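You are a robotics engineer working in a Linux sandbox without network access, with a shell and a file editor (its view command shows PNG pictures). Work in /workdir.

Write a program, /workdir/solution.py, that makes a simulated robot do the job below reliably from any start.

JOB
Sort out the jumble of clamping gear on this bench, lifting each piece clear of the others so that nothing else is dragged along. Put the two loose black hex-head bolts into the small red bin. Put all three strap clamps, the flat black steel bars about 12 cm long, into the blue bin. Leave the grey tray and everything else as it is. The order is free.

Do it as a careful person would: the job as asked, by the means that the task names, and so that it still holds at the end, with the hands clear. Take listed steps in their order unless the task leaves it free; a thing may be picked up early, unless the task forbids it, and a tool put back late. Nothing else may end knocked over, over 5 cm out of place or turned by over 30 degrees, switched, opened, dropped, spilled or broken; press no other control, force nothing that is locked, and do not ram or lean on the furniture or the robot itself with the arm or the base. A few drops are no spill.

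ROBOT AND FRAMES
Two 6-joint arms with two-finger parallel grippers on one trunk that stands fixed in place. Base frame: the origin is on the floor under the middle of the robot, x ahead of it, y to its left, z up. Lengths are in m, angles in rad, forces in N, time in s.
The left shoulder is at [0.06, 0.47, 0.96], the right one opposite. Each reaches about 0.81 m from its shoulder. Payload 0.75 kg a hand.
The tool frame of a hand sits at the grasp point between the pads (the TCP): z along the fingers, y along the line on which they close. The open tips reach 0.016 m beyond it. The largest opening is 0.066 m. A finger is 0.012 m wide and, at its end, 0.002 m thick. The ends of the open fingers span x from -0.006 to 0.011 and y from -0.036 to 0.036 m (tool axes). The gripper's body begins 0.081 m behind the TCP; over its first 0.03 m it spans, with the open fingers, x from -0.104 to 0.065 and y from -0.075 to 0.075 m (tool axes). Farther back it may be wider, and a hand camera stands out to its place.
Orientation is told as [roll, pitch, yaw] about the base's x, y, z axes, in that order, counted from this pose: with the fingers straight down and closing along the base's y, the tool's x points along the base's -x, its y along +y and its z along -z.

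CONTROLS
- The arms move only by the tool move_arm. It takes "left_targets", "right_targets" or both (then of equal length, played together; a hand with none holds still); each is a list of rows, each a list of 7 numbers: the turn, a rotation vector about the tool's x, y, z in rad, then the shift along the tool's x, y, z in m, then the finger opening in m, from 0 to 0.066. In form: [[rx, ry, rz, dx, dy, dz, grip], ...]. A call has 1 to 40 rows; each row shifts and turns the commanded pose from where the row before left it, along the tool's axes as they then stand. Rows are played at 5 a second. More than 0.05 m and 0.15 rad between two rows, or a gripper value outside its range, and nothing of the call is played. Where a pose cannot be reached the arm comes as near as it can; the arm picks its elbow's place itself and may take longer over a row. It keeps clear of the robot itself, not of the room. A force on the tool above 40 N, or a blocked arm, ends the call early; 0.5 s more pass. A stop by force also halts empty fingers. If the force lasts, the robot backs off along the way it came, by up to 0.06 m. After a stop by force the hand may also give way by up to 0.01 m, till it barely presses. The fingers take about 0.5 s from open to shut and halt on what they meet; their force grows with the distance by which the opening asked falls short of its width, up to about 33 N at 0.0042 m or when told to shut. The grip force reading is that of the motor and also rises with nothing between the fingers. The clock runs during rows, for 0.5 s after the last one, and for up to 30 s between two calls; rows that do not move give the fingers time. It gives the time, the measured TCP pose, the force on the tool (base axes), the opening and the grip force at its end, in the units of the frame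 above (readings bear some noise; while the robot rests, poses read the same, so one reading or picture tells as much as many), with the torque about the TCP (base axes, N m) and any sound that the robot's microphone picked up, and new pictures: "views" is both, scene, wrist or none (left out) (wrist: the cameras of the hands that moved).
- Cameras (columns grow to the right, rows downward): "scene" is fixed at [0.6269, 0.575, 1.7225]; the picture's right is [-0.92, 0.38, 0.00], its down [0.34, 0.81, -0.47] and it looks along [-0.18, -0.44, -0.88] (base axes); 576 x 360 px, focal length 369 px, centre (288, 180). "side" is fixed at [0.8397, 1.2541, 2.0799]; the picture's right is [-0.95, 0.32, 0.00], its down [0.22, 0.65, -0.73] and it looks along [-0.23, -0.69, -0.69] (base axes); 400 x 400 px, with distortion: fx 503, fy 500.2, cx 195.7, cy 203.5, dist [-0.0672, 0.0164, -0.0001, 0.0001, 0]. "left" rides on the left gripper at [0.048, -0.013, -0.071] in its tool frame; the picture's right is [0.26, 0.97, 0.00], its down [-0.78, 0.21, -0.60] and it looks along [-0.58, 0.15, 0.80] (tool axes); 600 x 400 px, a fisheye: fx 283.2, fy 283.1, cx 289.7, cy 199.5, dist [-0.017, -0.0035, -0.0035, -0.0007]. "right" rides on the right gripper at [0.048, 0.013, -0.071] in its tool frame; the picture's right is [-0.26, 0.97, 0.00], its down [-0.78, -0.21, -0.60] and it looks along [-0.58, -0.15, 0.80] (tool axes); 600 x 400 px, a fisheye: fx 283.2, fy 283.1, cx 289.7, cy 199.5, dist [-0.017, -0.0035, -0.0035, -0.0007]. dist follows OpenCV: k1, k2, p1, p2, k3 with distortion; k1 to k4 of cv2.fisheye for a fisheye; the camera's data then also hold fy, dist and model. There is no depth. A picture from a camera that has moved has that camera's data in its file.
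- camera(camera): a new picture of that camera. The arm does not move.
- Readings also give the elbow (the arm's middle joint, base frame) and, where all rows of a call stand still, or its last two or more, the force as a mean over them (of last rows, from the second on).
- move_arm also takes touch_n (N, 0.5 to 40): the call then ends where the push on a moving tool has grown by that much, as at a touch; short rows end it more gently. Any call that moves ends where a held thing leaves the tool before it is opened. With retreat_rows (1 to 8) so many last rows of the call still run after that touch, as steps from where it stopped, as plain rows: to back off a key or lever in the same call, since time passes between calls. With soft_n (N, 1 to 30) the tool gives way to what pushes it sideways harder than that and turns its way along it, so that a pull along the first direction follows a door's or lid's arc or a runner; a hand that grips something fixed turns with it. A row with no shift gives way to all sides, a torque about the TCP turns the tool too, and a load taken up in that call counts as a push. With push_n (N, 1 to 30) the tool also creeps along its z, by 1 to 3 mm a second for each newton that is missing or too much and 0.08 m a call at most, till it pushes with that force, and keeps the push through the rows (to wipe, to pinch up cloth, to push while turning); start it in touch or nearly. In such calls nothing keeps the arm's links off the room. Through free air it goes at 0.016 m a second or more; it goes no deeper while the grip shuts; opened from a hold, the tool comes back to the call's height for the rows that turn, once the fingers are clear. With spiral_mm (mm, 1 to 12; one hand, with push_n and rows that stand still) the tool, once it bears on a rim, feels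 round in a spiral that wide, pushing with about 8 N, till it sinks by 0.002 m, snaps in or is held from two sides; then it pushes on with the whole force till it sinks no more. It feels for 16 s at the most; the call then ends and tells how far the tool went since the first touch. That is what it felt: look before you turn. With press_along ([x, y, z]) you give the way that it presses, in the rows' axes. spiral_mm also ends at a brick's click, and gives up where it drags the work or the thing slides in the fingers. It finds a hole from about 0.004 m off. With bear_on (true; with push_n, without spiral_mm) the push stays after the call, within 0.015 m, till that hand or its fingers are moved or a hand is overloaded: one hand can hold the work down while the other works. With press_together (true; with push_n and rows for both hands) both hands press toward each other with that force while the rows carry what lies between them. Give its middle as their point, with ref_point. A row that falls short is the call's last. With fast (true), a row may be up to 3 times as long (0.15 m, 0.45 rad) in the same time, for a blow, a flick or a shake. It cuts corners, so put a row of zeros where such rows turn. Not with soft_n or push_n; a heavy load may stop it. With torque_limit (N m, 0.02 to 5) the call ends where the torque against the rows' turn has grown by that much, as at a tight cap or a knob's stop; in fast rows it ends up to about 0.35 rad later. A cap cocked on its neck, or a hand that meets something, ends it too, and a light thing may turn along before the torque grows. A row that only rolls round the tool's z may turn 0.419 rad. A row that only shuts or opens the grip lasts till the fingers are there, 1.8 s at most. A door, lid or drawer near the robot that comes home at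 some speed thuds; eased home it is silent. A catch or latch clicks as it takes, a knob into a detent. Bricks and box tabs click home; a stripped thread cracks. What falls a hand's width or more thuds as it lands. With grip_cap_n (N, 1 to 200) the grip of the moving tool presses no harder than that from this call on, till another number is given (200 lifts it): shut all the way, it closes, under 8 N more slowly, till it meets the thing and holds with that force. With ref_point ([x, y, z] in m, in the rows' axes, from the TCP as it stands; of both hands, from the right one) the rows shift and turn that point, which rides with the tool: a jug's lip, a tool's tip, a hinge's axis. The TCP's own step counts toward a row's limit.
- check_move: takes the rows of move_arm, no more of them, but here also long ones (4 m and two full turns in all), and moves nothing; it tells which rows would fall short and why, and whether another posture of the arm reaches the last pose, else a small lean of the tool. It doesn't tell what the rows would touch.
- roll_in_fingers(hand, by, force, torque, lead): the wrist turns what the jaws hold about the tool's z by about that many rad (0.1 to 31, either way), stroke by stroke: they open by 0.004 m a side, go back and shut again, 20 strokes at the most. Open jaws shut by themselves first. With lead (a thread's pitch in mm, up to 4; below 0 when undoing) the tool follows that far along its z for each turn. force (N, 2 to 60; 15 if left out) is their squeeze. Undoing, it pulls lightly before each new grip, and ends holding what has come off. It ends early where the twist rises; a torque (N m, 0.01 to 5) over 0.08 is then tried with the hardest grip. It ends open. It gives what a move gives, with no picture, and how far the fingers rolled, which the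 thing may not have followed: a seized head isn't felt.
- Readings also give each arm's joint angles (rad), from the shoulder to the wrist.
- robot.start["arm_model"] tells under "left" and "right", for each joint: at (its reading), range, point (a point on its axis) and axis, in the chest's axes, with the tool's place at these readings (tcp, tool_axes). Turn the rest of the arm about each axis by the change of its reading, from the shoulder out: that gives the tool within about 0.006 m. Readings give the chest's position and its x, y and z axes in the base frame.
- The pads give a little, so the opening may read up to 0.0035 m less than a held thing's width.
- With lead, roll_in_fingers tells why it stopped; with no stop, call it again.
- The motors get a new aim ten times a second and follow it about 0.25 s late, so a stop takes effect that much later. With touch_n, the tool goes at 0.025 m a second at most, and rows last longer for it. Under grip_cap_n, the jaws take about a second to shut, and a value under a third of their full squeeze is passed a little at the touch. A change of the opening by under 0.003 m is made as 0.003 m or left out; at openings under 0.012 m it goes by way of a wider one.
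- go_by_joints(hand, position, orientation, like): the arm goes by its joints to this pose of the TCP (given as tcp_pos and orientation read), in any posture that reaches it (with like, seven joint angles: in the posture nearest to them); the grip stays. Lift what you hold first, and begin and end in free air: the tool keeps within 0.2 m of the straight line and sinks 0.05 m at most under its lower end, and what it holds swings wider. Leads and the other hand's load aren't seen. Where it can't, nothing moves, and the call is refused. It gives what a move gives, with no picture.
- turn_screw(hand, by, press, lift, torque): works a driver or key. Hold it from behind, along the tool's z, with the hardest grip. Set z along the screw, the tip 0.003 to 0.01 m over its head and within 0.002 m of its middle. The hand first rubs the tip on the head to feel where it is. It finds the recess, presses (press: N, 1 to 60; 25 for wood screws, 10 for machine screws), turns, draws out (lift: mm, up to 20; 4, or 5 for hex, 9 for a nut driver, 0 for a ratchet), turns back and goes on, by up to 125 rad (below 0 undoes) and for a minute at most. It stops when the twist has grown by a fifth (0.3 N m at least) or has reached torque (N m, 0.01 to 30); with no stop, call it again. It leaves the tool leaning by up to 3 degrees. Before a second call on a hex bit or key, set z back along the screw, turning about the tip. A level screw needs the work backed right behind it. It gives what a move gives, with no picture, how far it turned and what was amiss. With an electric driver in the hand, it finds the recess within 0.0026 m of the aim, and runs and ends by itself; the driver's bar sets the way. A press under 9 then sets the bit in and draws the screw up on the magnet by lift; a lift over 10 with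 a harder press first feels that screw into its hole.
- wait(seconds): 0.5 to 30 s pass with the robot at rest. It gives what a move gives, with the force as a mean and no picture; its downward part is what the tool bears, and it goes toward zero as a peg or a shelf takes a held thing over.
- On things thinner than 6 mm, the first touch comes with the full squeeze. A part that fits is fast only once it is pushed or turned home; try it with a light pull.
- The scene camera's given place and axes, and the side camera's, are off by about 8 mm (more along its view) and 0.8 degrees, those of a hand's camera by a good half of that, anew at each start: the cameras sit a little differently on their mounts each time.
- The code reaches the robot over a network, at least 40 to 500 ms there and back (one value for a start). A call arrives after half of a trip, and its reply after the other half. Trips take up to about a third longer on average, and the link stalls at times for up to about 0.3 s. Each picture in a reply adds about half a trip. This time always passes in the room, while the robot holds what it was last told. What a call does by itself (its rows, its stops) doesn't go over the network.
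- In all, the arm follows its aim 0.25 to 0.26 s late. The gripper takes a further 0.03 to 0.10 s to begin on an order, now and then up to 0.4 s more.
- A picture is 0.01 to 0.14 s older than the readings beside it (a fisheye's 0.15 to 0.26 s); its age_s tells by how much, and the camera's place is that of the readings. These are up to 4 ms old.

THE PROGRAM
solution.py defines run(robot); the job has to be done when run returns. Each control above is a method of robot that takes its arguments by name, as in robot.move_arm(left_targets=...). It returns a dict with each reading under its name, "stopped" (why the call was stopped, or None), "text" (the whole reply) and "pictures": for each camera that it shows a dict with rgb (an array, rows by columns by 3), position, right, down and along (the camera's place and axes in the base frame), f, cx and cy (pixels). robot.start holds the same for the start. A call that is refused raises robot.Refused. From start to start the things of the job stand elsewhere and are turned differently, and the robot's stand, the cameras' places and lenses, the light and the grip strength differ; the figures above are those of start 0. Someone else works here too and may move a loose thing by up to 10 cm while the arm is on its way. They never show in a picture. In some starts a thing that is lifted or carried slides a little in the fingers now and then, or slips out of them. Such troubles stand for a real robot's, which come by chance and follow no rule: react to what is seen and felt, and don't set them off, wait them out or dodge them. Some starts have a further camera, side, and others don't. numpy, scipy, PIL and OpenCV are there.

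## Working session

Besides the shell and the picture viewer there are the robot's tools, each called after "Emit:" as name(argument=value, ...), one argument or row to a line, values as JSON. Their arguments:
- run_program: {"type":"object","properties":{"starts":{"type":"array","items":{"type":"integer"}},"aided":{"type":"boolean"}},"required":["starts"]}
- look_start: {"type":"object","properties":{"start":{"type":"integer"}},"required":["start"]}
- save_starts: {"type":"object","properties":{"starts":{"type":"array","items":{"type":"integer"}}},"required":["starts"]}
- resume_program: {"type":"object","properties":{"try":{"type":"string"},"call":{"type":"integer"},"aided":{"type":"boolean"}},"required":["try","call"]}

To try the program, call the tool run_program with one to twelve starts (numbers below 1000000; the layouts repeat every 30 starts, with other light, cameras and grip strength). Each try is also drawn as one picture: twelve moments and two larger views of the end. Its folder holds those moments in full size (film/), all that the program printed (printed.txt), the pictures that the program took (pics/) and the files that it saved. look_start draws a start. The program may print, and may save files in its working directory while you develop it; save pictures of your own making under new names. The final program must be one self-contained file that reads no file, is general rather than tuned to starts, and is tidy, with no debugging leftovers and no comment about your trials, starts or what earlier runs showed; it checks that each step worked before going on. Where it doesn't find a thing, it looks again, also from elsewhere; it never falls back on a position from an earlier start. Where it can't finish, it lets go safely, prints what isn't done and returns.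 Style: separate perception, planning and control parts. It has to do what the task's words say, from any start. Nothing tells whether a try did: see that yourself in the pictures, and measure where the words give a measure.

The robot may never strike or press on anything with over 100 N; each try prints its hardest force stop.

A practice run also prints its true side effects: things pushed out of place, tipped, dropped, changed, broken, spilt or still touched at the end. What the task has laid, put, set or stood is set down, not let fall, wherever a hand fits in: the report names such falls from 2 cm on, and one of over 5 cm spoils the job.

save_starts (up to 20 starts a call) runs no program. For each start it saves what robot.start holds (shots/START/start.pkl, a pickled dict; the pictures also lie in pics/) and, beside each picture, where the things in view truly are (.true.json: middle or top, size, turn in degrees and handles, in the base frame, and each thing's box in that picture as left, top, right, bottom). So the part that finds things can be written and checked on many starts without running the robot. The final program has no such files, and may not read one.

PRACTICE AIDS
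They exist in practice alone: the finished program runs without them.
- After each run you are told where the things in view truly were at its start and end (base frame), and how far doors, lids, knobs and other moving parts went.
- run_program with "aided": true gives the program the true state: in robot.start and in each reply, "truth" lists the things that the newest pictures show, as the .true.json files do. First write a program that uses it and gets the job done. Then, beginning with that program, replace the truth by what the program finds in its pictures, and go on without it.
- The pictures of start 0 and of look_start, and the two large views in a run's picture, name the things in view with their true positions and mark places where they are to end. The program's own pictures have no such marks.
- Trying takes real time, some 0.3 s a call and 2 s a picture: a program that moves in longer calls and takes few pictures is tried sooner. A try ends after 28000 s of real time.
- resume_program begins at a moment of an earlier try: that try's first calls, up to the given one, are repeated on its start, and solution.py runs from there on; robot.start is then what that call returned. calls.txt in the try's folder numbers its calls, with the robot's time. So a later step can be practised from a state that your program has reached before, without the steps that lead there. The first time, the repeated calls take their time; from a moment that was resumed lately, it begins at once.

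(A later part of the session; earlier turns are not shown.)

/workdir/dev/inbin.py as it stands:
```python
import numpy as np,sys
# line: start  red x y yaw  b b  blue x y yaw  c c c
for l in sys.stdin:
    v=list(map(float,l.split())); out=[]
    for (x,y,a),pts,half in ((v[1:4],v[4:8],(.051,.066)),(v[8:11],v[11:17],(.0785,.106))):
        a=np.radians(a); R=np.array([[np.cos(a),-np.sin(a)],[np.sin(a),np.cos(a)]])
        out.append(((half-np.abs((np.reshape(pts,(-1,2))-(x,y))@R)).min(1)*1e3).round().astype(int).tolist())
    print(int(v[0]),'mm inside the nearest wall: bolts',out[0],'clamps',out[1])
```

Emit:
run_program(
  starts=[235,236,237,238,239,240],
)

```text
start 235: the program ran to its end; ended at 348 s after 137 calls; force stops 1, the hardest at 40 N; side effects: none; picture: runs/049_start235/film.png
truly, at the start (base frame, m): long hex bolt middle [0.425, -0.135, 0.791], turned -120.0 degrees; reject bin middle [0.426, -0.398, 0.806], turned 101.0 degrees; long hex bolt middle [0.488, -0.13, 0.791], turned -70.0 degrees; strap clamp middle [0.474, 0.047, 0.799], turned 180.0 degrees; parts bin middle [0.622, 0.265, 0.812], turned 6.0 degrees; strap clamp middle [0.425, -0.026, 0.799], turned -90.0 degrees; strap clamp middle [0.488, -0.026, 0.799], turned -90.0 degrees; first bench front tapping arm lower bar middle [0.343, -0.05, 1.335], turned to -0.0 degrees (shut 9.0, open -56.0); empty tap holder middle [0.04, 0.099, 1.273], turned -180.0 degrees; first bench front tapping arm chuck middle [0.04, 0.099, 1.31], turned to -0.0 degrees (shut 0.0, open 360.0); report tray middle [0.455, -0.06, 0.793], turned -90.0 degrees; first bench front tapping arm gas spring middle [0.413, -0.021, 1.385], slid to -0.0 (shut -0.12, open 0.12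); first bench front tapping arm gas spring rod middle [0.504, -0.066, 1.283], turned to -0.0 degrees (shut -80.0, open 80.0); first bench front tapping arm elbow middle [0.559, -0.155, 1.24], turned to -0.0 degrees (shut -64.0, open 236.0); first bench front tapping arm upper bar middle [0.347, -0.051, 1.431], turned to -0.0 degrees (shut -61.0, open 14.0); shop rag middle [0.667, -0.051, 0.787], its own corners [[0.715, -0.018, 0.777], [0.635, -0.061, 0.777], [0.57, -0.09, 0.777], [0.742, -0.1, 0.777]], 49% lying open
truly, at the end (base frame, m): long hex bolt middle [0.45, -0.392, 0.792], turned -86.0 degrees; reject bin middle [0.428, -0.397, 0.806], turned 101.0 degrees; long hex bolt middle [0.407, -0.398, 0.791], turned -67.0 degrees; strap clamp middle [0.583, 0.289, 0.799], turned -72.0 degrees; parts bin middle [0.618, 0.265, 0.812], turned 6.0 degrees; strap clamp middle [0.659, 0.295, 0.799], turned -73.0 degrees; strap clamp middle [0.623, 0.255, 0.799], turned -83.0 degrees; empty tap holder middle [0.445, 0.34, 0.813], turned 180.0 degrees; setting block middle [0.675, -0.39, 0.802], turned -132.0 degrees; shop rag middle [0.667, -0.259, 0.789], its own corners [[0.706, -0.19, 0.787], [0.62, -0.242, 0.777], [0.695, -0.33, 0.777], [0.611, -0.247, 0.777]], 40% lying open; first bench rear tapping arm housing middle [0.67, -0.62, 1.095], turned to 0.0 degrees (shut -110.0, open 110.0); report tray middle [0.456, -0.06, 0.793], turned -90.0 degrees; adjustable wrench middle [0.787, -0.227, 0.784], turned -140.0 degrees; first bench rear tapping arm power switch middle [0.768, -0.499, 1.19], turned to 0.0 degrees (shut 0.0, open 90.0); first bench front tapping arm elbow middle [0.56, -0.155, 1.24], turned to -0.0 degrees (shut -64.0, open 236.0); first bench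 left drawer middle [0.5, 0.166, 0.602], slid to 0.0 (shut 0.0, open 0.38)
truly, parts that move: first bench front tapping arm lower bar turns from 9 (shut) to -56 (open) degrees: -0 at the start, -0 to -0 on the way, -0 at the end; first bench front tapping arm chuck turns from 0 (shut) to 360 (open) degrees: -0 at the start, -0 to -0 on the way, -0 at the end; first bench front tapping arm gas spring slides from -120 (shut) to 120 (open) mm: -0 at the start, -0 to -0 on the way, -0 at the end; first bench front tapping arm gas spring rod turns from -80 (shut) to 80 (open) degrees: -0 at the start, -0 to -0 on the way, -0 at the end; first bench front tapping arm elbow turns from -64 (shut) to 236 (open) degrees: -0 at the start, -0 to -0 on the way, -0 at the end; first bench front tapping arm upper bar turns from -61 (shut) to 14 (open) degrees: -0 at the start, -0 to -0 on the way, -0 at the end; first bench rear tapping arm housing turns from -110 (shut) to 110 (open) degrees: 0 at the start, 0 to 0 on the way, 0 at the end; first bench front tapping arm housing turns from -110 (shut) to 110 (open) degrees: 0 at the start, 0 to 0.1 on the way, 0.1 at the end

start 236: the program ran to its end; ended at 359 s after 138 calls; force stops 0; side effects: none; picture: runs/049_start236/film.png
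truly, at the start (base frame, m): long hex bolt middle [0.375, -0.085, 0.791], turned -120.0 degrees; reject bin middle [0.45, -0.287, 0.806], turned -156.0 degrees; long hex bolt middle [0.438, -0.08, 0.791], turned -70.0 degrees; strap clamp middle [0.424, 0.097, 0.799], turned 180.0 degrees; parts bin middle [0.57, 0.326, 0.812], turned 147.0 degrees; strap clamp middle [0.375, 0.024, 0.799], turned -90.0 degrees; strap clamp middle [0.438, 0.024, 0.799], turned -90.0 degrees; first bench front tapping arm elbow middle [0.509, -0.105, 1.24], turned to -0.0 degrees (shut -64.0, open 236.0); report tray middle [0.405, -0.01, 0.793], turned -90.0 degrees; first bench front tapping arm gas spring rod middle [0.454, -0.016, 1.283], turned to -0.0 degrees (shut -80.0, open 80.0); first bench front tapping arm lower bar middle [0.293, 0.0, 1.335], turned to -0.0 degrees (shut 9.0, open -56.0); empty tap holder middle [0.395, 0.39, 0.813], turned 180.0 degrees; first bench front tapping arm housing middle [0.657, 0.145, 1.095], turned to 0.0 degrees (shut -110.0, open 110.0); first bench front tapping arm gas spring middle [0.363, 0.029, 1.385], slid to -0.0 (shut -0.12, open 0.12); shop rag middle [0.617, -0.209, 0.789], its own corners [[0.656, -0.14, 0.787], [0.57, -0.193, 0.777], [0.645, -0.281, 0.777], [0.561, -0.198, 0.777]], 40% lying open; empty tap holder middle [-0.01, 0.149, 1.273], turned 180.0 degrees
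truly, at the end (base frame, m): long hex bolt middle [0.44, -0.263, 0.792], turned -155.0 degrees; reject bin middle [0.45, -0.288, 0.806], turned -156.0 degrees; long hex bolt middle [0.465, -0.312, 0.79], turned -145.0 degrees; strap clamp middle [0.621, 0.324, 0.799], turned -112.0 degrees; parts bin middle [0.573, 0.324, 0.812], turned 148.0 degrees; strap clamp middle [0.553, 0.37, 0.799], turned -112.0 degrees; strap clamp middle [0.585, 0.35, 0.799], turned -115.0 degrees; empty tap holder middle [0.395, 0.39, 0.813], turned 180.0 degrees; setting block middle [0.625, -0.34, 0.802], turned -132.0 degrees; first bench rear tapping arm housing middle [0.62, -0.57, 1.095], turned to 0.0 degrees (shut -110.0, open 110.0); shop rag middle [0.617, -0.209, 0.789], its own corners [[0.656, -0.14, 0.787], [0.57, -0.193, 0.777], [0.645, -0.281, 0.777], [0.561, -0.198, 0.777]], 40% lying open; first bench front tapping arm housing middle [0.657, 0.145, 1.095], turned to 0.0 degrees (shut -110.0, open 110.0); first bench rear tapping arm power switch middle [0.717, -0.45, 1.19], turned to 0.0 degrees (shut 0.0, open 90.0); adjustable wrench middle [0.737, -0.177, 0.784], turned -140.0 degrees; first bench front tapping arm power switch middle [0.733, 0.28, 1.19], turned to 0.0 degrees (shut 0.0, open 90.0); report tray middle [0.406, -0.011, 0.793], turned -90.0 degrees
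truly, parts that move: first bench front tapping arm elbow turns from -64 (shut) to 236 (open) degrees: -0 at the start, -0 to -0 on the way, -0 at the end; first bench front tapping arm gas spring rod turns from -80 (shut) to 80 (open) degrees: -0 at the start, -0 to -0 on the way, -0 at the end; first bench front tapping arm lower bar turns from 9 (shut) to -56 (open) degrees: -0 at the start, -0 to -0 on the way, -0 at the end; first bench front tapping arm housing turns from -110 (shut) to 110 (open) degrees: 0 at the start, 0 to 0 on the way, 0 at the end; first bench front tapping arm gas spring slides from -120 (shut) to 120 (open) mm: -0 at the start, -0 to -0 on the way, -0 at the end; first bench rear tapping arm housing turns from -110 (shut) to 110 (open) degrees: 0 at the start, 0 to 0 on the way, 0 at the end; first bench rear tapping arm power switch turns from 0 (shut) to 90 (open) degrees: 0 at the start, 0 to 0 on the way, 0 at the end; first bench left drawer slides from 0 (shut) to 380 (open) mm: 0 at the start, 0 to 0 on the way, 0 at the end

start 237: the program ran to its end; ended at 290 s after 132 calls; force stops 0; side effects: none; picture: runs/049_start237/film.png
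truly, at the start (base frame, m): long hex bolt middle [0.375, -0.085, 0.791], turned -120.0 degrees; reject bin middle [0.439, -0.386, 0.806], turned 93.0 degrees; long hex bolt middle [0.438, -0.08, 0.791], turned -70.0 degrees; strap clamp middle [0.424, 0.097, 0.799], turned 180.0 degrees; parts bin middle [0.451, 0.233, 0.812], turned 81.0 degrees; strap clamp middle [0.375, 0.024, 0.799], turned -90.0 degrees; strap clamp middle [0.438, 0.024, 0.799], turned -90.0 degrees; first bench front tapping arm elbow middle [0.509, -0.105, 1.24], turned to -0.0 degrees (shut -64.0, open 236.0); report tray middle [0.405, -0.01, 0.793], turned -90.0 degrees; first bench front tapping arm gas spring rod middle [0.454, -0.016, 1.283], turned to -0.0 degrees (shut -80.0, open 80.0); first bench front tapping arm lower bar middle [0.293, 0.0, 1.335], turned to -0.0 degrees (shut 9.0, open -56.0); first bench front tapping arm gas spring middle [0.363, 0.029, 1.385], slid to -0.0 (shut -0.12, open 0.12); first bench front tapping arm housing middle [0.657, 0.145, 1.095], turned to 0.0 degrees (shut -110.0, open 110.0); empty tap holder middle [0.395, 0.39, 0.813], turned 180.0 degrees; empty tap holder middle [-0.01, 0.149, 1.273], turned -180.0 degrees; shop rag middle [0.617, -0.209, 0.789], its own corners [[0.656, -0.14, 0.787], [0.57, -0.192, 0.777], [0.645, -0.28, 0.777], [0.561, -0.197, 0.777]], 40% lying open
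truly, at the end (base frame, m): long hex bolt middle [0.411, -0.39, 0.792], turned -105.0 degrees; reject bin middle [0.437, -0.386, 0.806], turned 93.0 degrees; long hex bolt middle [0.457, -0.381, 0.792], turned -105.0 degrees; strap clamp middle [0.479, 0.265, 0.799], turned -20.0 degrees; parts bin middle [0.451, 0.232, 0.812], turned 81.0 degrees; strap clamp middle [0.416, 0.199, 0.799], turned 170.0 degrees; strap clamp middle [0.476, 0.226, 0.799], turned 167.0 degrees; empty tap holder middle [0.395, 0.39, 0.813], turned 180.0 degrees; setting block middle [0.625, -0.34, 0.802], turned -132.0 degrees; shop rag middle [0.617, -0.209, 0.789], its own corners [[0.656, -0.14, 0.787], [0.57, -0.192, 0.777], [0.645, -0.28, 0.777], [0.561, -0.197, 0.777]], 40% lying open; first bench rear tapping arm housing middle [0.62, -0.57, 1.095], turned to 0.0 degrees (shut -110.0, open 110.0); adjustable wrench middle [0.737, -0.177, 0.784], turned -140.0 degrees; first bench front tapping arm housing middle [0.657, 0.145, 1.095], turned to 0.0 degrees (shut -110.0, open 110.0); report tray middle [0.408, -0.016, 0.793], turned -90.0 degrees; first bench rear tapping arm power switch middle [0.718, -0.449, 1.19], turned to 0.0 degrees (shut 0.0, open 90.0); first bench front tapping arm power switch middle [0.733, 0.28, 1.19], turned to 0.0 degrees (shut 0.0, open 90.0)
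truly, parts that move: first bench front tapping arm elbow turns from -64 (shut) to 236 (open) degrees: -0 at the start, -0 to -0 on the way, -0 at the end; first bench front tapping arm gas spring rod turns from -80 (shut) to 80 (open) degrees: -0 at the start, -0 to -0 on the way, -0 at the end; first bench front tapping arm lower bar turns from 9 (shut) to -56 (open) degrees: -0 at the start, -0 to -0 on the way, -0 at the end; first bench front tapping arm gas spring slides from -120 (shut) to 120 (open) mm: -0 at the start, -0 to -0 on the way, -0 at the end; first bench front tapping arm housing turns from -110 (shut) to 110 (open) degrees: 0 at the start, 0 to 0 on the way, 0 at the end; first bench rear tapping arm housing turns from -110 (shut) to 110 (open) degrees: 0 at the start, 0 to 0 on the way, 0 at the end; first bench right drawer slides from 0 (shut) to 380 (open) mm: 0 at the start, 0 to 0 on the way, 0 at the end; first bench left drawer slides from 0 (shut) to 380 (open) mm: 0 at the start, 0 to 0 on the way, 0 at the end

start 238: the program ran to its end; ended at 389 s after 136 calls; force stops 0; side effects: none; picture: runs/049_start238/film.png
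truly, at the start (base frame, m): long hex bolt middle [0.375, -0.085, 0.791], turned -120.0 degrees; reject bin middle [0.388, -0.269, 0.806], turned 25.0 degrees; long hex bolt middle [0.438, -0.08, 0.791], turned -70.0 degrees; strap clamp middle [0.424, 0.097, 0.799], turned 180.0 degrees; parts bin middle [0.633, 0.182, 0.812], turned 123.0 degrees; strap clamp middle [0.375, 0.024, 0.799], turned -90.0 degrees; strap clamp middle [0.438, 0.024, 0.799], turned -90.0 degrees; first bench front tapping arm lower bar middle [0.293, 0.0, 1.335], turned to -0.0 degrees (shut 9.0, open -56.0); first bench front tapping arm elbow middle [0.509, -0.105, 1.24], turned to -0.0 degrees (shut -64.0, open 236.0); first bench front tapping arm gas spring rod middle [0.454, -0.016, 1.283], turned to -0.0 degrees (shut -80.0, open 80.0); report tray middle [0.405, -0.01, 0.793], turned -90.0 degrees; first bench front tapping arm housing middle [0.657, 0.145, 1.095], turned to 0.0 degrees (shut -110.0, open 110.0); first bench front tapping arm gas spring middle [0.363, 0.029, 1.385], slid to -0.0 (shut -0.12, open 0.12); empty tap holder middle [0.395, 0.39, 0.813], turned 180.0 degrees; first bench front tapping arm upper bar middle [0.297, -0.001, 1.431], turned to -0.0 degrees (shut -61.0, open 14.0); shop rag middle [0.617, -0.001, 0.787], its own corners [[0.665, 0.032, 0.777], [0.585, -0.011, 0.777], [0.52, -0.04, 0.777], [0.692, -0.05, 0.777]], 49% lying open
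truly, at the end (base frame, m): long hex bolt middle [0.376, -0.244, 0.792], turned -154.0 degrees; reject bin middle [0.388, -0.269, 0.806], turned 25.0 degrees; long hex bolt middle [0.397, -0.283, 0.792], turned -134.0 degrees; strap clamp middle [0.583, 0.149, 0.799], turned 124.0 degrees; parts bin middle [0.633, 0.182, 0.812], turned 123.0 degrees; strap clamp middle [0.652, 0.191, 0.799], turned -38.0 degrees; strap clamp middle [0.62, 0.172, 0.799], turned -39.0 degrees; empty tap holder middle [0.395, 0.39, 0.813], turned 180.0 degrees; setting block middle [0.625, -0.34, 0.802], turned -132.0 degrees; shop rag middle [0.617, -0.209, 0.789], its own corners [[0.656, -0.14, 0.787], [0.57, -0.193, 0.777], [0.645, -0.281, 0.777], [0.561, -0.198, 0.777]], 40% lying open; first bench rear tapping arm housing middle [0.62, -0.57, 1.095], turned to 0.0 degrees (shut -110.0, open 110.0); adjustable wrench middle [0.737, -0.177, 0.784], turned -140.0 degrees; first bench right drawer middle [0.45, -0.216, 0.602], slid to 0.0 (shut 0.0, open 0.38); first bench front tapping arm housing middle [0.657, 0.145, 1.095], turned to 0.0 degrees (shut -110.0, open 110.0); report tray middle [0.405, -0.01, 0.793], turned -90.0 degrees; first bench rear tapping arm power switch middle [0.717, -0.45, 1.19], turned to 0.0 degrees (shut 0.0, open 90.0)
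truly, parts that move: first bench front tapping arm lower bar turns from 9 (shut) to -56 (open) degrees: -0 at the start, -0 to -0 on the way, -0 at the end; first bench front tapping arm elbow turns from -64 (shut) to 236 (open) degrees: -0 at the start, -0 to -0 on the way, -0 at the end; first bench front tapping arm gas spring rod turns from -80 (shut) to 80 (open) degrees: -0 at the start, -0 to -0 on the way, -0 at the end; first bench front tapping arm housing turns from -110 (shut) to 110 (open) degrees: 0 at the start, 0 to 0 on the way, 0 at the end; first bench front tapping arm gas spring slides from -120 (shut) to 120 (open) mm: -0 at the start, -0 to -0 on the way, -0 at the end; first bench front tapping arm upper bar turns from -61 (shut) to 14 (open) degrees: -0 at the start, -0 to -0 on the way, -0 at the end; first bench rear tapping arm housing turns from -110 (shut) to 110 (open) degrees: 0 at the start, 0 to 0 on the way, 0 at the end; first bench right drawer slides from 0 (shut) to 380 (open) mm: 0 at the start, 0 to 0 on the way, 0 at the end

start 239: the program ran to its end; ended at 422 s after 141 calls; force stops 0; side effects: none; picture: runs/049_start239/film.png
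truly, at the start (base frame, m): long hex bolt middle [0.425, -0.135, 0.791], turned -120.0 degrees; reject bin middle [0.457, -0.431, 0.806], turned -157.0 degrees; long hex bolt middle [0.488, -0.13, 0.791], turned -70.0 degrees; strap clamp middle [0.474, 0.047, 0.799], turned 180.0 degrees; parts bin middle [0.655, 0.144, 0.812], turned 11.0 degrees; strap clamp middle [0.425, -0.026, 0.799], turned -90.0 degrees; strap clamp middle [0.488, -0.026, 0.799], turned -90.0 degrees; first bench front tapping arm lower bar middle [0.343, -0.05, 1.335], turned to -0.0 degrees (shut 9.0, open -56.0); first bench front tapping arm elbow middle [0.559, -0.155, 1.24], turned to -0.0 degrees (shut -64.0, open 236.0); report tray middle [0.455, -0.06, 0.793], turned -90.0 degrees; first bench front tapping arm gas spring rod middle [0.504, -0.066, 1.283], turned to -0.0 degrees (shut -80.0, open 80.0); first bench front tapping arm gas spring middle [0.413, -0.021, 1.385], slid to -0.0 (shut -0.12, open 0.12); empty tap holder middle [0.445, 0.34, 0.813], turned 180.0 degrees; first bench front tapping arm housing middle [0.707, 0.095, 1.095], turned to 0.0 degrees (shut -110.0, open 110.0); first bench front tapping arm upper bar middle [0.347, -0.051, 1.431], turned to -0.0 degrees (shut -61.0, open 14.0); empty tap holder middle [0.04, 0.099, 1.273], turned -180.0 degrees
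truly, at the end (base frame, m): long hex bolt middle [0.444, -0.408, 0.792], turned -156.0 degrees; reject bin middle [0.457, -0.431, 0.806], turned -157.0 degrees; long hex bolt middle [0.466, -0.445, 0.791], turned -146.0 degrees; strap clamp middle [0.623, 0.164, 0.799], turned 119.0 degrees; parts bin middle [0.652, 0.144, 0.812], turned 12.0 degrees; strap clamp middle [0.663, 0.147, 0.799], turned -66.0 degrees; strap clamp middle [0.679, 0.178, 0.799], turned -59.0 degrees; empty tap holder middle [0.445, 0.34, 0.813], turned 180.0 degrees; setting block middle [0.675, -0.39, 0.802], turned -132.0 degrees; shop rag middle [0.667, -0.259, 0.789], its own corners [[0.706, -0.19, 0.787], [0.62, -0.242, 0.777], [0.695, -0.33, 0.777], [0.611, -0.247, 0.777]], 40% lying open; first bench rear tapping arm housing middle [0.67, -0.62, 1.095], turned to 0.0 degrees (shut -110.0, open 110.0); first bench right drawer middle [0.5, -0.266, 0.602], slid to 0.0 (shut 0.0, open 0.38); report tray middle [0.456, -0.06, 0.793], turned -90.0 degrees; adjustable wrench middle [0.787, -0.227, 0.784], turned -140.0 degrees; first bench front tapping arm elbow middle [0.559, -0.155, 1.24], turned to -0.0 degrees (shut -64.0, open 236.0); first bench left drawer middle [0.5, 0.166, 0.602], slid to 0.0 (shut 0.0, open 0.38)
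truly, parts that move: first bench front tapping arm lower bar turns from 9 (shut) to -56 (open) degrees: -0 at the start, -0 to -0 on the way, -0 at the end; first bench front tapping arm elbow turns from -64 (shut) to 236 (open) degrees: -0 at the start, -0 to -0 on the way, -0 at the end; first bench front tapping arm gas spring rod turns from -80 (shut) to 80 (open) degrees: -0 at the start, -0 to -0 on the way, -0 at the end; first bench front tapping arm gas spring slides from -120 (shut) to 120 (open) mm: -0 at the start, -0 to -0 on the way, -0 at the end; first bench front tapping arm housing turns from -110 (shut) to 110 (open) degrees: 0 at the start, 0 to 0 on the way, 0 at the end; first bench front tapping arm upper bar turns from -61 (shut) to 14 (open) degrees: -0 at the start, -0 to -0 on the way, -0 at the end; first bench rear tapping arm housing turns from -110 (shut) to 110 (open) degrees: 0 at the start, 0 to 0 on the way, 0 at the end; first bench right drawer slides from 0 (shut) to 380 (open) mm: 0 at the start, 0 to 0 on the way, 0 at the end

start 240: the program ran to its end; ended at 327 s after 134 calls; force stops 0; side effects: none; picture: runs/049_start240/film.png
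truly, at the start (base frame, m): long hex bolt middle [0.425, -0.085, 0.791], turned -120.0 degrees; reject bin middle [0.435, -0.23, 0.806], turned -171.0 degrees; long hex bolt middle [0.488, -0.08, 0.791], turned -70.0 degrees; strap clamp middle [0.474, 0.097, 0.799], turned 180.0 degrees; parts bin middle [0.64, 0.284, 0.812], turned -160.0 degrees; strap clamp middle [0.425, 0.024, 0.799], turned -90.0 degrees; strap clamp middle [0.488, 0.024, 0.799], turned -90.0 degrees; first bench front tapping arm lower bar middle [0.343, 0.0, 1.335], turned to -0.0 degrees (shut 9.0, open -56.0); empty tap holder middle [0.04, 0.149, 1.273], turned -180.0 degrees; first bench front tapping arm gas spring rod middle [0.504, -0.016, 1.283], turned to -0.0 degrees (shut -80.0, open 80.0); first bench front tapping arm elbow middle [0.559, -0.105, 1.24], turned to -0.0 degrees (shut -64.0, open 236.0); first bench front tapping arm chuck middle [0.04, 0.149, 1.31], turned to -0.0 degrees (shut 0.0, open 360.0); first bench front tapping arm gas spring middle [0.413, 0.029, 1.385], slid to -0.0 (shut -0.12, open 0.12); report tray middle [0.455, -0.01, 0.793], turned -90.0 degrees; first bench front tapping arm upper bar middle [0.347, -0.001, 1.431], turned to -0.0 degrees (shut -61.0, open 14.0); empty tap holder middle [0.445, 0.39, 0.813], turned 180.0 degrees
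truly, at the end (base frame, m): long hex bolt middle [0.438, -0.249, 0.792], turned -160.0 degrees; reject bin middle [0.436, -0.231, 0.806], turned -171.0 degrees; long hex bolt middle [0.433, -0.216, 0.792], turned 3.0 degrees; strap clamp middle [0.671, 0.323, 0.799], turned 111.0 degrees; parts bin middle [0.64, 0.284, 0.812], turned -160.0 degrees; strap clamp middle [0.606, 0.272, 0.799], turned -70.0 degrees; strap clamp middle [0.643, 0.284, 0.799], turned -69.0 degrees; empty tap holder middle [0.445, 0.39, 0.813], turned 180.0 degrees; setting block middle [0.675, -0.34, 0.802], turned -132.0 degrees; first bench rear tapping arm housing middle [0.67, -0.57, 1.095], turned to 0.0 degrees (shut -110.0, open 110.0); shop rag middle [0.667, -0.209, 0.789], its own corners [[0.706, -0.14, 0.787], [0.62, -0.192, 0.777], [0.695, -0.28, 0.777], [0.611, -0.197, 0.777]], 40% lying open; first bench front tapping arm housing middle [0.707, 0.145, 1.095], turned to 0.0 degrees (shut -110.0, open 110.0); first bench rear tapping arm power switch middle [0.768, -0.449, 1.19], turned to 0.0 degrees (shut 0.0, open 90.0); adjustable wrench middle [0.787, -0.177, 0.784], turned -140.0 degrees; first bench front tapping arm power switch middle [0.783, 0.28, 1.19], turned to 0.0 degrees (shut 0.0, open 90.0); report tray middle [0.456, -0.01, 0.793], turned -90.0 degrees
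truly, parts that move: first bench front tapping arm lower bar turns from 9 (shut) to -56 (open) degrees: -0 at the start, -0 to -0 on the way, -0 at the end; first bench front tapping arm gas spring rod turns from -80 (shut) to 80 (open) degrees: -0 at the start, -0 to -0 on the way, -0 at the end; first bench front tapping arm elbow turns from -64 (shut) to 236 (open) degrees: -0 at the start, -0 to -0 on the way, -0 at the end; first bench front tapping arm chuck turns from 0 (shut) to 360 (open) degrees: -0 at the start, -0 to -0 on the way, -0 at the end; first bench front tapping arm gas spring slides from -120 (shut) to 120 (open) mm: -0 at the start, -0 to -0 on the way, -0 at the end; first bench front tapping arm upper bar turns from -61 (shut) to 14 (open) degrees: -0 at the start, -0 to -0 on the way, -0 at the end; first bench rear tapping arm housing turns from -110 (shut) to 110 (open) degrees: 0 at the start, 0 to 0 on the way, 0 at the end; first bench front tapping arm housing turns from -110 (shut) to 110 (open) degrees: 0 at the start, 0 to 0 on the way, 0 at the end
```

```bash
cd /workdir && python3 dev/inbin.py <<'E'
235 .428 -.397 101 .45 -.392 .407 -.398 .618 .265 6 .583 .289 .659 .295 .623 .255
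236 .45 -.288 -156 .44 -.263 .465 -.312 .573 .324 148 .621 .324 .553 .37 .585 .35
237 .437 -.386 93 .411 -.39 .457 -.381 .451 .232 81 .479 .265 .416 .199 .476 .226
238 .388 -.269 25 .376 -.244 .397 -.283 .633 .182 123 .583 .149 .652 .191 .62 .172
239 .457 -.431 -157 .444 -.408 .466 -.445 .652 .144 12 .623 .164 .663 .147 .679 .178
240 .436 -.231 -171 .438 -.249 .433 -.216 .64 .284 -160 .671 .323 .606 .272 .643 .284
E
md5sum solution.py
```

```text
235 mm inside the nearest wall: bolts [43, 45] clamps [46, 35, 75]
236 mm inside the nearest wall: bolts [39, 38] clamps [38, 37, 75]
237 mm inside the nearest wall: bolts [40, 46] clamps [42, 40, 76]
238 mm inside the nearest wall: bolts [38, 49] clamps [46, 76, 77]
239 mm inside the nearest wall: bolts [40, 48] clamps [54, 67, 45]
240 mm inside the nearest wall: bolts [48, 50] clamps [36, 42, 76]
042e08d6db943f2b19fffeef6e64bc1f  solution.py
```

Emit:
run_program(
  starts=[241,242,243,244,245,246],
)

```text
start 241: the program ran to its end; ended at 304 s after 131 calls; force stops 0; side effects: none; picture: runs/050_start241/film.png
truly, at the start (base frame, m): long hex bolt middle [0.375, -0.035, 0.791], turned -120.0 degrees; reject bin middle [0.347, -0.189, 0.806], turned 102.0 degrees; long hex bolt middle [0.438, -0.03, 0.791], turned -70.0 degrees; strap clamp middle [0.424, 0.147, 0.799], turned 180.0 degrees; parts bin middle [0.618, 0.356, 0.812], turned 28.0 degrees; strap clamp middle [0.375, 0.074, 0.799], turned -90.0 degrees; strap clamp middle [0.438, 0.074, 0.799], turned -90.0 degrees; first bench front tapping arm lower bar middle [0.293, 0.05, 1.335], turned to -0.0 degrees (shut 9.0, open -56.0); first bench front tapping arm gas spring rod middle [0.454, 0.034, 1.283], turned to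 -0.0 degrees (shut -80.0, open 80.0); first bench front tapping arm elbow middle [0.509, -0.055, 1.24], turned to -0.0 degrees (shut -64.0, open 236.0); first bench front tapping arm gas spring middle [0.363, 0.079, 1.385], slid to -0.0 (shut -0.12, open 0.12); report tray middle [0.405, 0.04, 0.793], turned -90.0 degrees; first bench front tapping arm upper bar middle [0.297, 0.049, 1.431], turned to -0.0 degrees (shut -61.0, open 14.0); empty tap holder middle [-0.01, 0.199, 1.273], turned 180.0 degrees; first bench front tapping arm housing middle [0.657, 0.195, 1.095], turned to 0.0 degrees (shut -110.0, open 110.0); first bench front tapping arm chuck middle [-0.01, 0.199, 1.31], turned to -0.0 degrees (shut 0.0, open 360.0)
truly, at the end (base frame, m): long hex bolt middle [0.37, -0.18, 0.792], turned -77.0 degrees; reject bin middle [0.347, -0.189, 0.806], turned 102.0 degrees; long hex bolt middle [0.323, -0.19, 0.791], turned -76.0 degrees; strap clamp middle [0.59, 0.408, 0.799], turned -131.0 degrees; parts bin middle [0.618, 0.356, 0.812], turned 28.0 degrees; strap clamp middle [0.603, 0.311, 0.799], turned -61.0 degrees; strap clamp middle [0.634, 0.331, 0.799], turned -62.0 degrees; empty tap holder middle [0.395, 0.44, 0.813], turned 180.0 degrees; setting block middle [0.625, -0.29, 0.802], turned -132.0 degrees; first bench rear tapping arm housing middle [0.62, -0.52, 1.095], turned to 0.0 degrees (shut -110.0, open 110.0); shop rag middle [0.617, -0.159, 0.789], its own corners [[0.656, -0.09, 0.787], [0.57, -0.143, 0.777], [0.645, -0.231, 0.777], [0.561, -0.148, 0.777]], 40% lying open; first bench front tapping arm housing middle [0.657, 0.195, 1.095], turned to 0.0 degrees (shut -110.0, open 110.0); first bench rear tapping arm power switch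 middle [0.717, -0.4, 1.19], turned to 0.0 degrees (shut 0.0, open 90.0); first bench front tapping arm power switch middle [0.734, 0.33, 1.19], turned to 0.0 degrees (shut 0.0, open 90.0); adjustable wrench middle [0.737, -0.127, 0.784], turned -140.0 degrees; report tray middle [0.405, 0.04, 0.793], turned -90.0 degrees
truly, parts that move: first bench front tapping arm lower bar turns from 9 (shut) to -56 (open) degrees: -0 at the start, -0 to -0 on the way, -0 at the end; first bench front tapping arm gas spring rod turns from -80 (shut) to 80 (open) degrees: -0 at the start, -0 to -0 on the way, -0 at the end; first bench front tapping arm elbow turns from -64 (shut) to 236 (open) degrees: -0 at the start, -0 to -0 on the way, -0 at the end; first bench front tapping arm gas spring slides from -120 (shut) to 120 (open) mm: -0 at the start, -0 to -0 on the way, -0 at the end; first bench front tapping arm upper bar turns from -61 (shut) to 14 (open) degrees: -0 at the start, -0 to -0 on the way, -0 at the end; first bench front tapping arm housing turns from -110 (shut) to 110 (open) degrees: 0 at the start, 0 to 0 on the way, 0 at the end; first bench front tapping arm chuck turns from 0 (shut) to 360 (open) degrees: -0 at the start, -0 to -0 on the way, -0 at the end; first bench rear tapping arm housing turns from -110 (shut) to 110 (open) degrees: 0 at the start, 0 to 0 on the way, 0 at the end

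start 242: the program ran to its end; ended at 399 s after 138 calls; force stops 0; side effects: none; picture: runs/050_start242/film.png
truly, at the start (base frame, m): long hex bolt middle [0.375, -0.085, 0.791], turned -120.0 degrees; reject bin middle [0.412, -0.341, 0.806], turned 18.0 degrees; long hex bolt middle [0.438, -0.08, 0.791], turned -70.0 degrees; strap clamp middle [0.424, 0.097, 0.799], turned 180.0 degrees; parts bin middle [0.667, 0.209, 0.812], turned -113.0 degrees; strap clamp middle [0.375, 0.024, 0.799], turned -90.0 degrees; strap clamp middle [0.438, 0.024, 0.799], turned -90.0 degrees; first bench front tapping arm elbow middle [0.509, -0.105, 1.24], turned to -0.0 degrees (shut -64.0, open 236.0); report tray middle [0.405, -0.01, 0.793], turned -90.0 degrees; first bench front tapping arm gas spring rod middle [0.454, -0.016, 1.283], turned to -0.0 degrees (shut -80.0, open 80.0); first bench front tapping arm lower bar middle [0.293, 0.0, 1.335], turned to -0.0 degrees (shut 9.0, open -56.0); empty tap holder middle [0.395, 0.39, 0.813], turned 180.0 degrees; first bench front tapping arm housing middle [0.657, 0.145, 1.095], turned to 0.0 degrees (shut -110.0, open 110.0); first bench front tapping arm gas spring middle [0.363, 0.029, 1.385], slid to -0.0 (shut -0.12, open 0.12); shop rag middle [0.617, -0.209, 0.789], its own corners [[0.656, -0.14, 0.787], [0.57, -0.192, 0.777], [0.645, -0.28, 0.777], [0.561, -0.197, 0.777]], 40% lying open; shop rag middle [0.617, -0.001, 0.787], its own corners [[0.665, 0.032, 0.777], [0.585, -0.011, 0.777], [0.52, -0.04, 0.777], [0.692, -0.05, 0.777]], 49% lying open
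truly, at the end (base frame, m): long hex bolt middle [0.408, -0.316, 0.791], turned -160.0 degrees; reject bin middle [0.413, -0.343, 0.806], turned 18.0 degrees; long hex bolt middle [0.422, -0.354, 0.792], turned -140.0 degrees; strap clamp middle [0.634, 0.179, 0.799], turned 137.0 degrees; parts bin middle [0.666, 0.209, 0.812], turned -113.0 degrees; strap clamp middle [0.659, 0.249, 0.799], turned -35.0 degrees; strap clamp middle [0.647, 0.223, 0.799], turned -43.0 degrees; empty tap holder middle [0.395, 0.39, 0.813], turned 180.0 degrees; setting block middle [0.625, -0.34, 0.802], turned -132.0 degrees; shop rag middle [0.617, -0.209, 0.789], its own corners [[0.656, -0.14, 0.787], [0.57, -0.192, 0.777], [0.645, -0.28, 0.777], [0.561, -0.197, 0.777]], 40% lying open; first bench rear tapping arm housing middle [0.62, -0.57, 1.095], turned to 0.0 degrees (shut -110.0, open 110.0); adjustable wrench middle [0.737, -0.177, 0.784], turned -140.0 degrees; first bench front tapping arm housing middle [0.657, 0.145, 1.095], turned to 0.0 degrees (shut -110.0, open 110.0); report tray middle [0.406, -0.011, 0.793], turned -90.0 degrees; first bench rear tapping arm power switch middle [0.718, -0.449, 1.19], turned to 0.0 degrees (shut 0.0, open 90.0); first bench front tapping arm power switch middle [0.733, 0.28, 1.19], turned to 0.0 degrees (shut 0.0, open 90.0)
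truly, parts that move: first bench front tapping arm elbow turns from -64 (shut) to 236 (open) degrees: -0 at the start, -0 to -0 on the way, -0 at the end; first bench front tapping arm gas spring rod turns from -80 (shut) to 80 (open) degrees: -0 at the start, -0 to -0 on the way, -0 at the end; first bench front tapping arm lower bar turns from 9 (shut) to -56 (open) degrees: -0 at the start, -0 to -0 on the way, -0 at the end; first bench front tapping arm housing turns from -110 (shut) to 110 (open) degrees: 0 at the start, 0 to 0 on the way, 0 at the end; first bench front tapping arm gas spring slides from -120 (shut) to 120 (open) mm: -0 at the start, -0 to -0 on the way, -0 at the end; first bench rear tapping arm housing turns from -110 (shut) to 110 (open) degrees: 0 at the start, 0 to 0 on the way, 0 at the end; first bench right drawer slides from 0 (shut) to 380 (open) mm: 0 at the start, 0 to 0 on the way, 0 at the end; first bench left drawer slides from 0 (shut) to 380 (open) mm: 0 at the start, 0 to 0 on the way, 0 at the end

start 243: the program ran to its end; ended at 335 s after 133 calls; force stops 0; side effects: none; picture: runs/050_start243/film.png
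truly, at the start (base frame, m): long hex bolt middle [0.375, -0.085, 0.791], turned -120.0 degrees; reject bin middle [0.382, -0.399, 0.806], turned 134.0 degrees; long hex bolt middle [0.438, -0.08, 0.791], turned -70.0 degrees; strap clamp middle [0.424, 0.097, 0.799], turned 180.0 degrees; parts bin middle [0.609, 0.264, 0.812], turned -34.0 degrees; strap clamp middle [0.375, 0.024, 0.799], turned -90.0 degrees; strap clamp middle [0.438, 0.024, 0.799], turned -90.0 degrees; first bench front tapping arm elbow middle [0.509, -0.105, 1.24], turned to -0.0 degrees (shut -64.0, open 236.0); report tray middle [0.405, -0.01, 0.793], turned -90.0 degrees; first bench front tapping arm gas spring rod middle [0.454, -0.016, 1.283], turned to -0.0 degrees (shut -80.0, open 80.0); first bench front tapping arm lower bar middle [0.293, 0.0, 1.335], turned to -0.0 degrees (shut 9.0, open -56.0); first bench front tapping arm housing middle [0.657, 0.145, 1.095], turned to 0.0 degrees (shut -110.0, open 110.0); empty tap holder middle [0.395, 0.39, 0.813], turned 180.0 degrees; first bench front tapping arm gas spring middle [0.363, 0.029, 1.385], slid to -0.0 (shut -0.12, open 0.12); shop rag middle [0.617, -0.209, 0.789], its own corners [[0.656, -0.14, 0.787], [0.57, -0.193, 0.777], [0.645, -0.281, 0.777], [0.561, -0.198, 0.777]], 40% lying open; shop rag middle [0.617, -0.001, 0.787], its own corners [[0.665, 0.032, 0.777], [0.585, -0.011, 0.777], [0.52, -0.04, 0.777], [0.692, -0.05, 0.777]], 49% lying open
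truly, at the end (base frame, m): long hex bolt middle [0.4, -0.381, 0.792], turned -48.0 degrees; reject bin middle [0.382, -0.399, 0.806], turned 134.0 degrees; long hex bolt middle [0.365, -0.414, 0.792], turned -54.0 degrees; strap clamp middle [0.577, 0.212, 0.799], turned 126.0 degrees; parts bin middle [0.609, 0.264, 0.812], turned -34.0 degrees; strap clamp middle [0.623, 0.279, 0.799], turned -54.0 degrees; strap clamp middle [0.599, 0.244, 0.799], turned -53.0 degrees; empty tap holder middle [0.395, 0.39, 0.813], turned 180.0 degrees; setting block middle [0.625, -0.34, 0.802], turned -132.0 degrees; first bench rear tapping arm housing middle [0.62, -0.57, 1.095], turned to 0.0 degrees (shut -110.0, open 110.0); shop rag middle [0.617, -0.209, 0.789], its own corners [[0.656, -0.14, 0.787], [0.57, -0.193, 0.777], [0.645, -0.281, 0.777], [0.561, -0.198, 0.777]], 40% lying open; first bench front tapping arm housing middle [0.657, 0.145, 1.095], turned to 0.0 degrees (shut -110.0, open 110.0); first bench rear tapping arm power switch middle [0.717, -0.45, 1.19], turned to 0.0 degrees (shut 0.0, open 90.0); adjustable wrench middle [0.737, -0.177, 0.784], turned -140.0 degrees; first bench front tapping arm power switch middle [0.733, 0.28, 1.19], turned to 0.0 degrees (shut 0.0, open 90.0); report tray middle [0.405, -0.01, 0.793], turned -90.0 degrees
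truly, parts that move: first bench front tapping arm elbow turns from -64 (shut) to 236 (open) degrees: -0 at the start, -0 to -0 on the way, -0 at the end; first bench front tapping arm gas spring rod turns from -80 (shut) to 80 (open) degrees: -0 at the start, -0 to -0 on the way, -0 at the end; first bench front tapping arm lower bar turns from 9 (shut) to -56 (open) degrees: -0 at the start, -0 to -0 on the way, -0 at the end; first bench front tapping arm housing turns from -110 (shut) to 110 (open) degrees: 0 at the start, 0 to 0 on the way, 0 at the end; first bench front tapping arm gas spring slides from -120 (shut) to 120 (open) mm: -0 at the start, -0 to -0 on the way, -0 at the end; first bench rear tapping arm housing turns from -110 (shut) to 110 (open) degrees: 0 at the start, 0 to 0 on the way, 0 at the end; first bench rear tapping arm power switch turns from 0 (shut) to 90 (open) degrees: 0 at the start, 0 to 0 on the way, 0 at the end; first bench left drawer slides from 0 (shut) to 380 (open) mm: 0 at the start, 0 to 0 on the way, 0 at the end

start 244: the program ran to its end; ended at 549 s after 168 calls; force stops 0; side effects: none; picture: runs/050_start244/film.png
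truly, at the start (base frame, m): long hex bolt middle [0.425, -0.085, 0.791], turned -120.0 degrees; reject bin middle [0.527, -0.289, 0.806], turned 105.0 degrees; long hex bolt middle [0.488, -0.08, 0.791], turned -70.0 degrees; strap clamp middle [0.474, 0.097, 0.799], turned 180.0 degrees; parts bin middle [0.651, 0.289, 0.812], turned 84.0 degrees; strap clamp middle [0.425, 0.024, 0.799], turned -90.0 degrees; strap clamp middle [0.488, 0.024, 0.799], turned -90.0 degrees; first bench front tapping arm lower bar middle [0.343, 0.0, 1.335], turned to -0.0 degrees (shut 9.0, open -56.0); empty tap holder middle [0.445, 0.39, 0.813], turned 180.0 degrees; first bench front tapping arm gas spring rod middle [0.504, -0.016, 1.283], turned to -0.0 degrees (shut -80.0, open 80.0); first bench front tapping arm elbow middle [0.559, -0.105, 1.24], turned to -0.0 degrees (shut -64.0, open 236.0); report tray middle [0.455, -0.01, 0.793], turned -90.0 degrees; first bench front tapping arm housing middle [0.707, 0.145, 1.095], turned to 0.0 degrees (shut -110.0, open 110.0); first bench front tapping arm gas spring middle [0.413, 0.029, 1.385], slid to -0.0 (shut -0.12, open 0.12); first bench front tapping arm upper bar middle [0.347, -0.001, 1.431], turned to -0.0 degrees (shut -61.0, open 14.0); empty tap holder middle [0.04, 0.148, 1.273], turned 180.0 degrees
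truly, at the end (base frame, m): long hex bolt middle [0.511, -0.292, 0.792], turned -75.0 degrees; reject bin middle [0.527, -0.289, 0.806], turned 105.0 degrees; long hex bolt middle [0.548, -0.281, 0.792], turned -93.0 degrees; strap clamp middle [0.675, 0.284, 0.799], turned 96.0 degrees; parts bin middle [0.647, 0.29, 0.812], turned 85.0 degrees; strap clamp middle [0.588, 0.294, 0.799], turned -75.0 degrees; strap clamp middle [0.631, 0.289, 0.799], turned -75.0 degrees; empty tap holder middle [0.445, 0.39, 0.813], turned 180.0 degrees; setting block middle [0.675, -0.34, 0.802], turned -132.0 degrees; first bench rear tapping arm housing middle [0.67, -0.57, 1.095], turned to 0.0 degrees (shut -110.0, open 110.0); shop rag middle [0.667, -0.209, 0.789], its own corners [[0.706, -0.14, 0.787], [0.62, -0.193, 0.777], [0.695, -0.281, 0.777], [0.611, -0.198, 0.777]], 40% lying open; first bench left drawer middle [0.5, 0.216, 0.602], slid to 0.0 (shut 0.0, open 0.38); first bench front tapping arm housing middle [0.707, 0.145, 1.095], turned to 0.0 degrees (shut -110.0, open 110.0); first bench right drawer middle [0.5, -0.216, 0.602], slid to 0.0 (shut 0.0, open 0.38); first bench rear tapping arm power switch middle [0.767, -0.45, 1.19], turned to 0.0 degrees (shut 0.0, open 90.0); adjustable wrench middle [0.787, -0.177, 0.784], turned -140.0 degrees
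truly, parts that move: first bench front tapping arm lower bar turns from 9 (shut) to -56 (open) degrees: -0 at the start, -0 to -0 on the way, -0 at the end; first bench front tapping arm gas spring rod turns from -80 (shut) to 80 (open) degrees: -0 at the start, -0 to -0 on the way, -0 at the end; first bench front tapping arm elbow turns from -64 (shut) to 236 (open) degrees: -0 at the start, -0 to -0 on the way, -0 at the end; first bench front tapping arm housing turns from -110 (shut) to 110 (open) degrees: 0 at the start, 0 to 0 on the way, 0 at the end; first bench front tapping arm gas spring slides from -120 (shut) to 120 (open) mm: -0 at the start, -0 to -0 on the way, -0 at the end; first bench front tapping arm upper bar turns from -61 (shut) to 14 (open) degrees: -0 at the start, -0 to -0 on the way, -0 at the end; first bench rear tapping arm housing turns from -110 (shut) to 110 (open) degrees: 0 at the start, 0 to 0 on the way, 0 at the end; first bench right drawer slides from 0 (shut) to 380 (open) mm: 0 at the start, 0 to 0 on the way, 0 at the end
Not done: a strap clamp is not seen in the blue bin.

start 245: the program ran to its end; ended at 723 s after 184 calls; force stops 0; side effects: none; picture: runs/050_start245/film.png
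truly, at the start (base frame, m): long hex bolt middle [0.275, -0.035, 0.791], turned -120.0 degrees; reject bin middle [0.348, -0.196, 0.806], turned 114.0 degrees; long hex bolt middle [0.338, -0.03, 0.791], turned -70.0 degrees; strap clamp middle [0.324, 0.147, 0.799], turned 180.0 degrees; parts bin middle [0.598, 0.275, 0.812], turned -86.0 degrees; strap clamp middle [0.275, 0.074, 0.799], turned -90.0 degrees; strap clamp middle [0.338, 0.074, 0.799], turned -90.0 degrees; first bench front tapping arm housing middle [0.557, 0.195, 1.095], turned to 0.0 degrees (shut -110.0, open 110.0); first bench rear tapping arm housing middle [0.52, -0.52, 1.095], turned to 0.0 degrees (shut -110.0, open 110.0); first bench front tapping arm gas spring rod middle [0.354, 0.034, 1.283], turned to -0.0 degrees (shut -80.0, open 80.0); first bench rear tapping arm gas spring rod middle [0.279, -0.655, 1.285], turned to -0.0 degrees (shut -80.0, open 80.0); first bench front tapping arm power switch middle [0.633, 0.33, 1.19], turned to 0.0 degrees (shut 0.0, open 90.0); report tray middle [0.305, 0.04, 0.793], turned -90.0 degrees; empty tap holder middle [0.295, 0.44, 0.813], turned 180.0 degrees; first bench front tapping arm elbow middle [0.409, -0.055, 1.24], turned to -0.0 degrees (shut -64.0, open 236.0); first bench rear tapping arm elbow middle [0.332, -0.743, 1.24], turned to -0.0 degrees (shut -73.0, open 227.0)
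truly, at the end (base frame, m): long hex bolt middle [0.324, -0.258, 0.792], turned 116.0 degrees; reject bin middle [0.3, -0.267, 0.806], turned 106.0 degrees; long hex bolt middle [0.281, -0.28, 0.792], turned -90.0 degrees; strap clamp middle [0.616, 0.276, 0.799], turned 116.0 degrees; parts bin middle [0.586, 0.275, 0.812], turned -84.0 degrees; strap clamp middle [0.537, 0.268, 0.799], turned -65.0 degrees; strap clamp middle [0.571, 0.27, 0.799], turned -73.0 degrees; setting block middle [0.525, -0.29, 0.802], turned -132.0 degrees; shop rag middle [0.517, -0.159, 0.789], its own corners [[0.556, -0.09, 0.787], [0.47, -0.142, 0.777], [0.545, -0.23, 0.777], [0.461, -0.147, 0.777]], 40% lying open; empty tap holder middle [0.295, 0.44, 0.813], turned 180.0 degrees; first bench rear tapping arm housing middle [0.52, -0.52, 1.095], turned to 0.0 degrees (shut -110.0, open 110.0); adjustable wrench middle [0.637, -0.127, 0.784], turned -140.0 degrees; first bench rear tapping arm power switch middle [0.618, -0.399, 1.19], turned to 0.0 degrees (shut 0.0, open 90.0); first bench front tapping arm power switch middle [0.633, 0.33, 1.19], turned to 0.0 degrees (shut 0.0, open 90.0); first bench right drawer middle [0.35, -0.166, 0.602], slid to 0.0 (shut 0.0, open 0.38); first bench front tapping arm housing middle [0.557, 0.195, 1.095], turned to 0.0 degrees (shut -110.0, open 110.0)
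truly, parts that move: first bench front tapping arm housing turns from -110 (shut) to 110 (open) degrees: 0 at the start, 0 to 0 on the way, 0 at the end; first bench rear tapping arm housing turns from -110 (shut) to 110 (open) degrees: 0 at the start, 0 to 0 on the way, 0 at the end; first bench front tapping arm gas spring rod turns from -80 (shut) to 80 (open) degrees: -0 at the start, -0 to -0 on the way, -0 at the end; first bench rear tapping arm gas spring rod turns from -80 (shut) to 80 (open) degrees: -0 at the start, -0 to -0 on the way, -0 at the end; first bench front tapping arm power switch turns from 0 (shut) to 90 (open) degrees: 0 at the start, 0 to 0 on the way, 0 at the end; first bench front tapping arm elbow turns from -64 (shut) to 236 (open) degrees: -0 at the start, -0 to -0 on the way, -0 at the end; first bench rear tapping arm elbow turns from -73 (shut) to 227 (open) degrees: -0 at the start, -0 to -0 on the way, -0 at the end; first bench rear tapping arm power switch turns from 0 (shut) to 90 (open) degrees: 0 at the start, 0 to 0 on the way, 0 at the end
Not done: a strap clamp is not seen in the blue bin.

start 246: the program ran to its end; ended at 317 s after 133 calls; force stops 0; side effects: none; picture: runs/050_start246/film.png
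truly, at the start (base frame, m): long hex bolt middle [0.425, -0.085, 0.791], turned -120.0 degrees; reject bin middle [0.386, -0.26, 0.806], turned -172.0 degrees; long hex bolt middle [0.488, -0.08, 0.791], turned -70.0 degrees; strap clamp middle [0.474, 0.097, 0.799], turned 180.0 degrees; parts bin middle [0.641, 0.301, 0.812], turned 161.0 degrees; strap clamp middle [0.425, 0.024, 0.799], turned -90.0 degrees; strap clamp middle [0.488, 0.024, 0.799], turned -90.0 degrees; first bench front tapping arm lower bar middle [0.343, 0.0, 1.335], turned to -0.0 degrees (shut 9.0, open -56.0); report tray middle [0.455, -0.01, 0.793], turned -90.0 degrees; first bench front tapping arm gas spring rod middle [0.504, -0.016, 1.283], turned to -0.0 degrees (shut -80.0, open 80.0); first bench front tapping arm elbow middle [0.559, -0.105, 1.24], turned to -0.0 degrees (shut -64.0, open 236.0); empty tap holder middle [0.445, 0.39, 0.813], turned 180.0 degrees; first bench front tapping arm gas spring middle [0.413, 0.029, 1.385], slid to -0.0 (shut -0.12, open 0.12); empty tap holder middle [0.04, 0.148, 1.273], turned 180.0 degrees; first bench front tapping arm upper bar middle [0.347, -0.001, 1.431], turned to -0.0 degrees (shut -61.0, open 14.0); first bench front tapping arm housing middle [0.707, 0.145, 1.095], turned to 0.0 degrees (shut -110.0, open 110.0)
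truly, at the end (base frame, m): long hex bolt middle [0.382, -0.234, 0.791], turned -170.0 degrees; reject bin middle [0.387, -0.259, 0.806], turned -172.0 degrees; long hex bolt middle [0.39, -0.281, 0.792], turned 1.0 degrees; strap clamp middle [0.667, 0.356, 0.799], turned 160.0 degrees; parts bin middle [0.641, 0.301, 0.812], turned 161.0 degrees; strap clamp middle [0.624, 0.244, 0.799], turned -39.0 degrees; strap clamp middle [0.651, 0.316, 0.799], turned -38.0 degrees; empty tap holder middle [0.445, 0.39, 0.813], turned 180.0 degrees; setting block middle [0.675, -0.34, 0.802], turned -132.0 degrees; first bench rear tapping arm housing middle [0.67, -0.57, 1.095], turned to 0.0 degrees (shut -110.0, open 110.0); shop rag middle [0.667, -0.209, 0.789], its own corners [[0.706, -0.14, 0.787], [0.62, -0.193, 0.777], [0.695, -0.281, 0.777], [0.611, -0.198, 0.777]], 40% lying open; first bench right drawer middle [0.5, -0.216, 0.602], slid to 0.0 (shut 0.0, open 0.38); first bench front tapping arm housing middle [0.707, 0.145, 1.095], turned to 0.0 degrees (shut -110.0, open 110.0); first bench left drawer middle [0.5, 0.216, 0.602], slid to 0.0 (shut 0.0, open 0.38); first bench rear tapping arm power switch middle [0.767, -0.45, 1.19], turned to 0.0 degrees (shut 0.0, open 90.0); adjustable wrench middle [0.787, -0.177, 0.784], turned -140.0 degrees
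truly, parts that move: first bench front tapping arm lower bar turns from 9 (shut) to -56 (open) degrees: -0 at the start, -0 to -0 on the way, -0 at the end; first bench front tapping arm gas spring rod turns from -80 (shut) to 80 (open) degrees: -0 at the start, -0 to -0 on the way, -0 at the end; first bench front tapping arm elbow turns from -64 (shut) to 236 (open) degrees: -0 at the start, -0 to -0 on the way, -0 at the end; first bench front tapping arm gas spring slides from -120 (shut) to 120 (open) mm: -0 at the start, -0 to -0 on the way, -0 at the end; first bench front tapping arm upper bar turns from -61 (shut) to 14 (open) degrees: -0 at the start, -0 to -0 on the way, -0 at the end; first bench front tapping arm housing turns from -110 (shut) to 110 (open) degrees: 0 at the start, 0 to 0 on the way, 0 at the end; first bench rear tapping arm housing turns from -110 (shut) to 110 (open) degrees: 0 at the start, 0 to 0 on the way, 0 at the end; first bench right drawer slides from 0 (shut) to 380 (open) mm: 0 at the start, 0 to 0 on the way, 0 at the end
```

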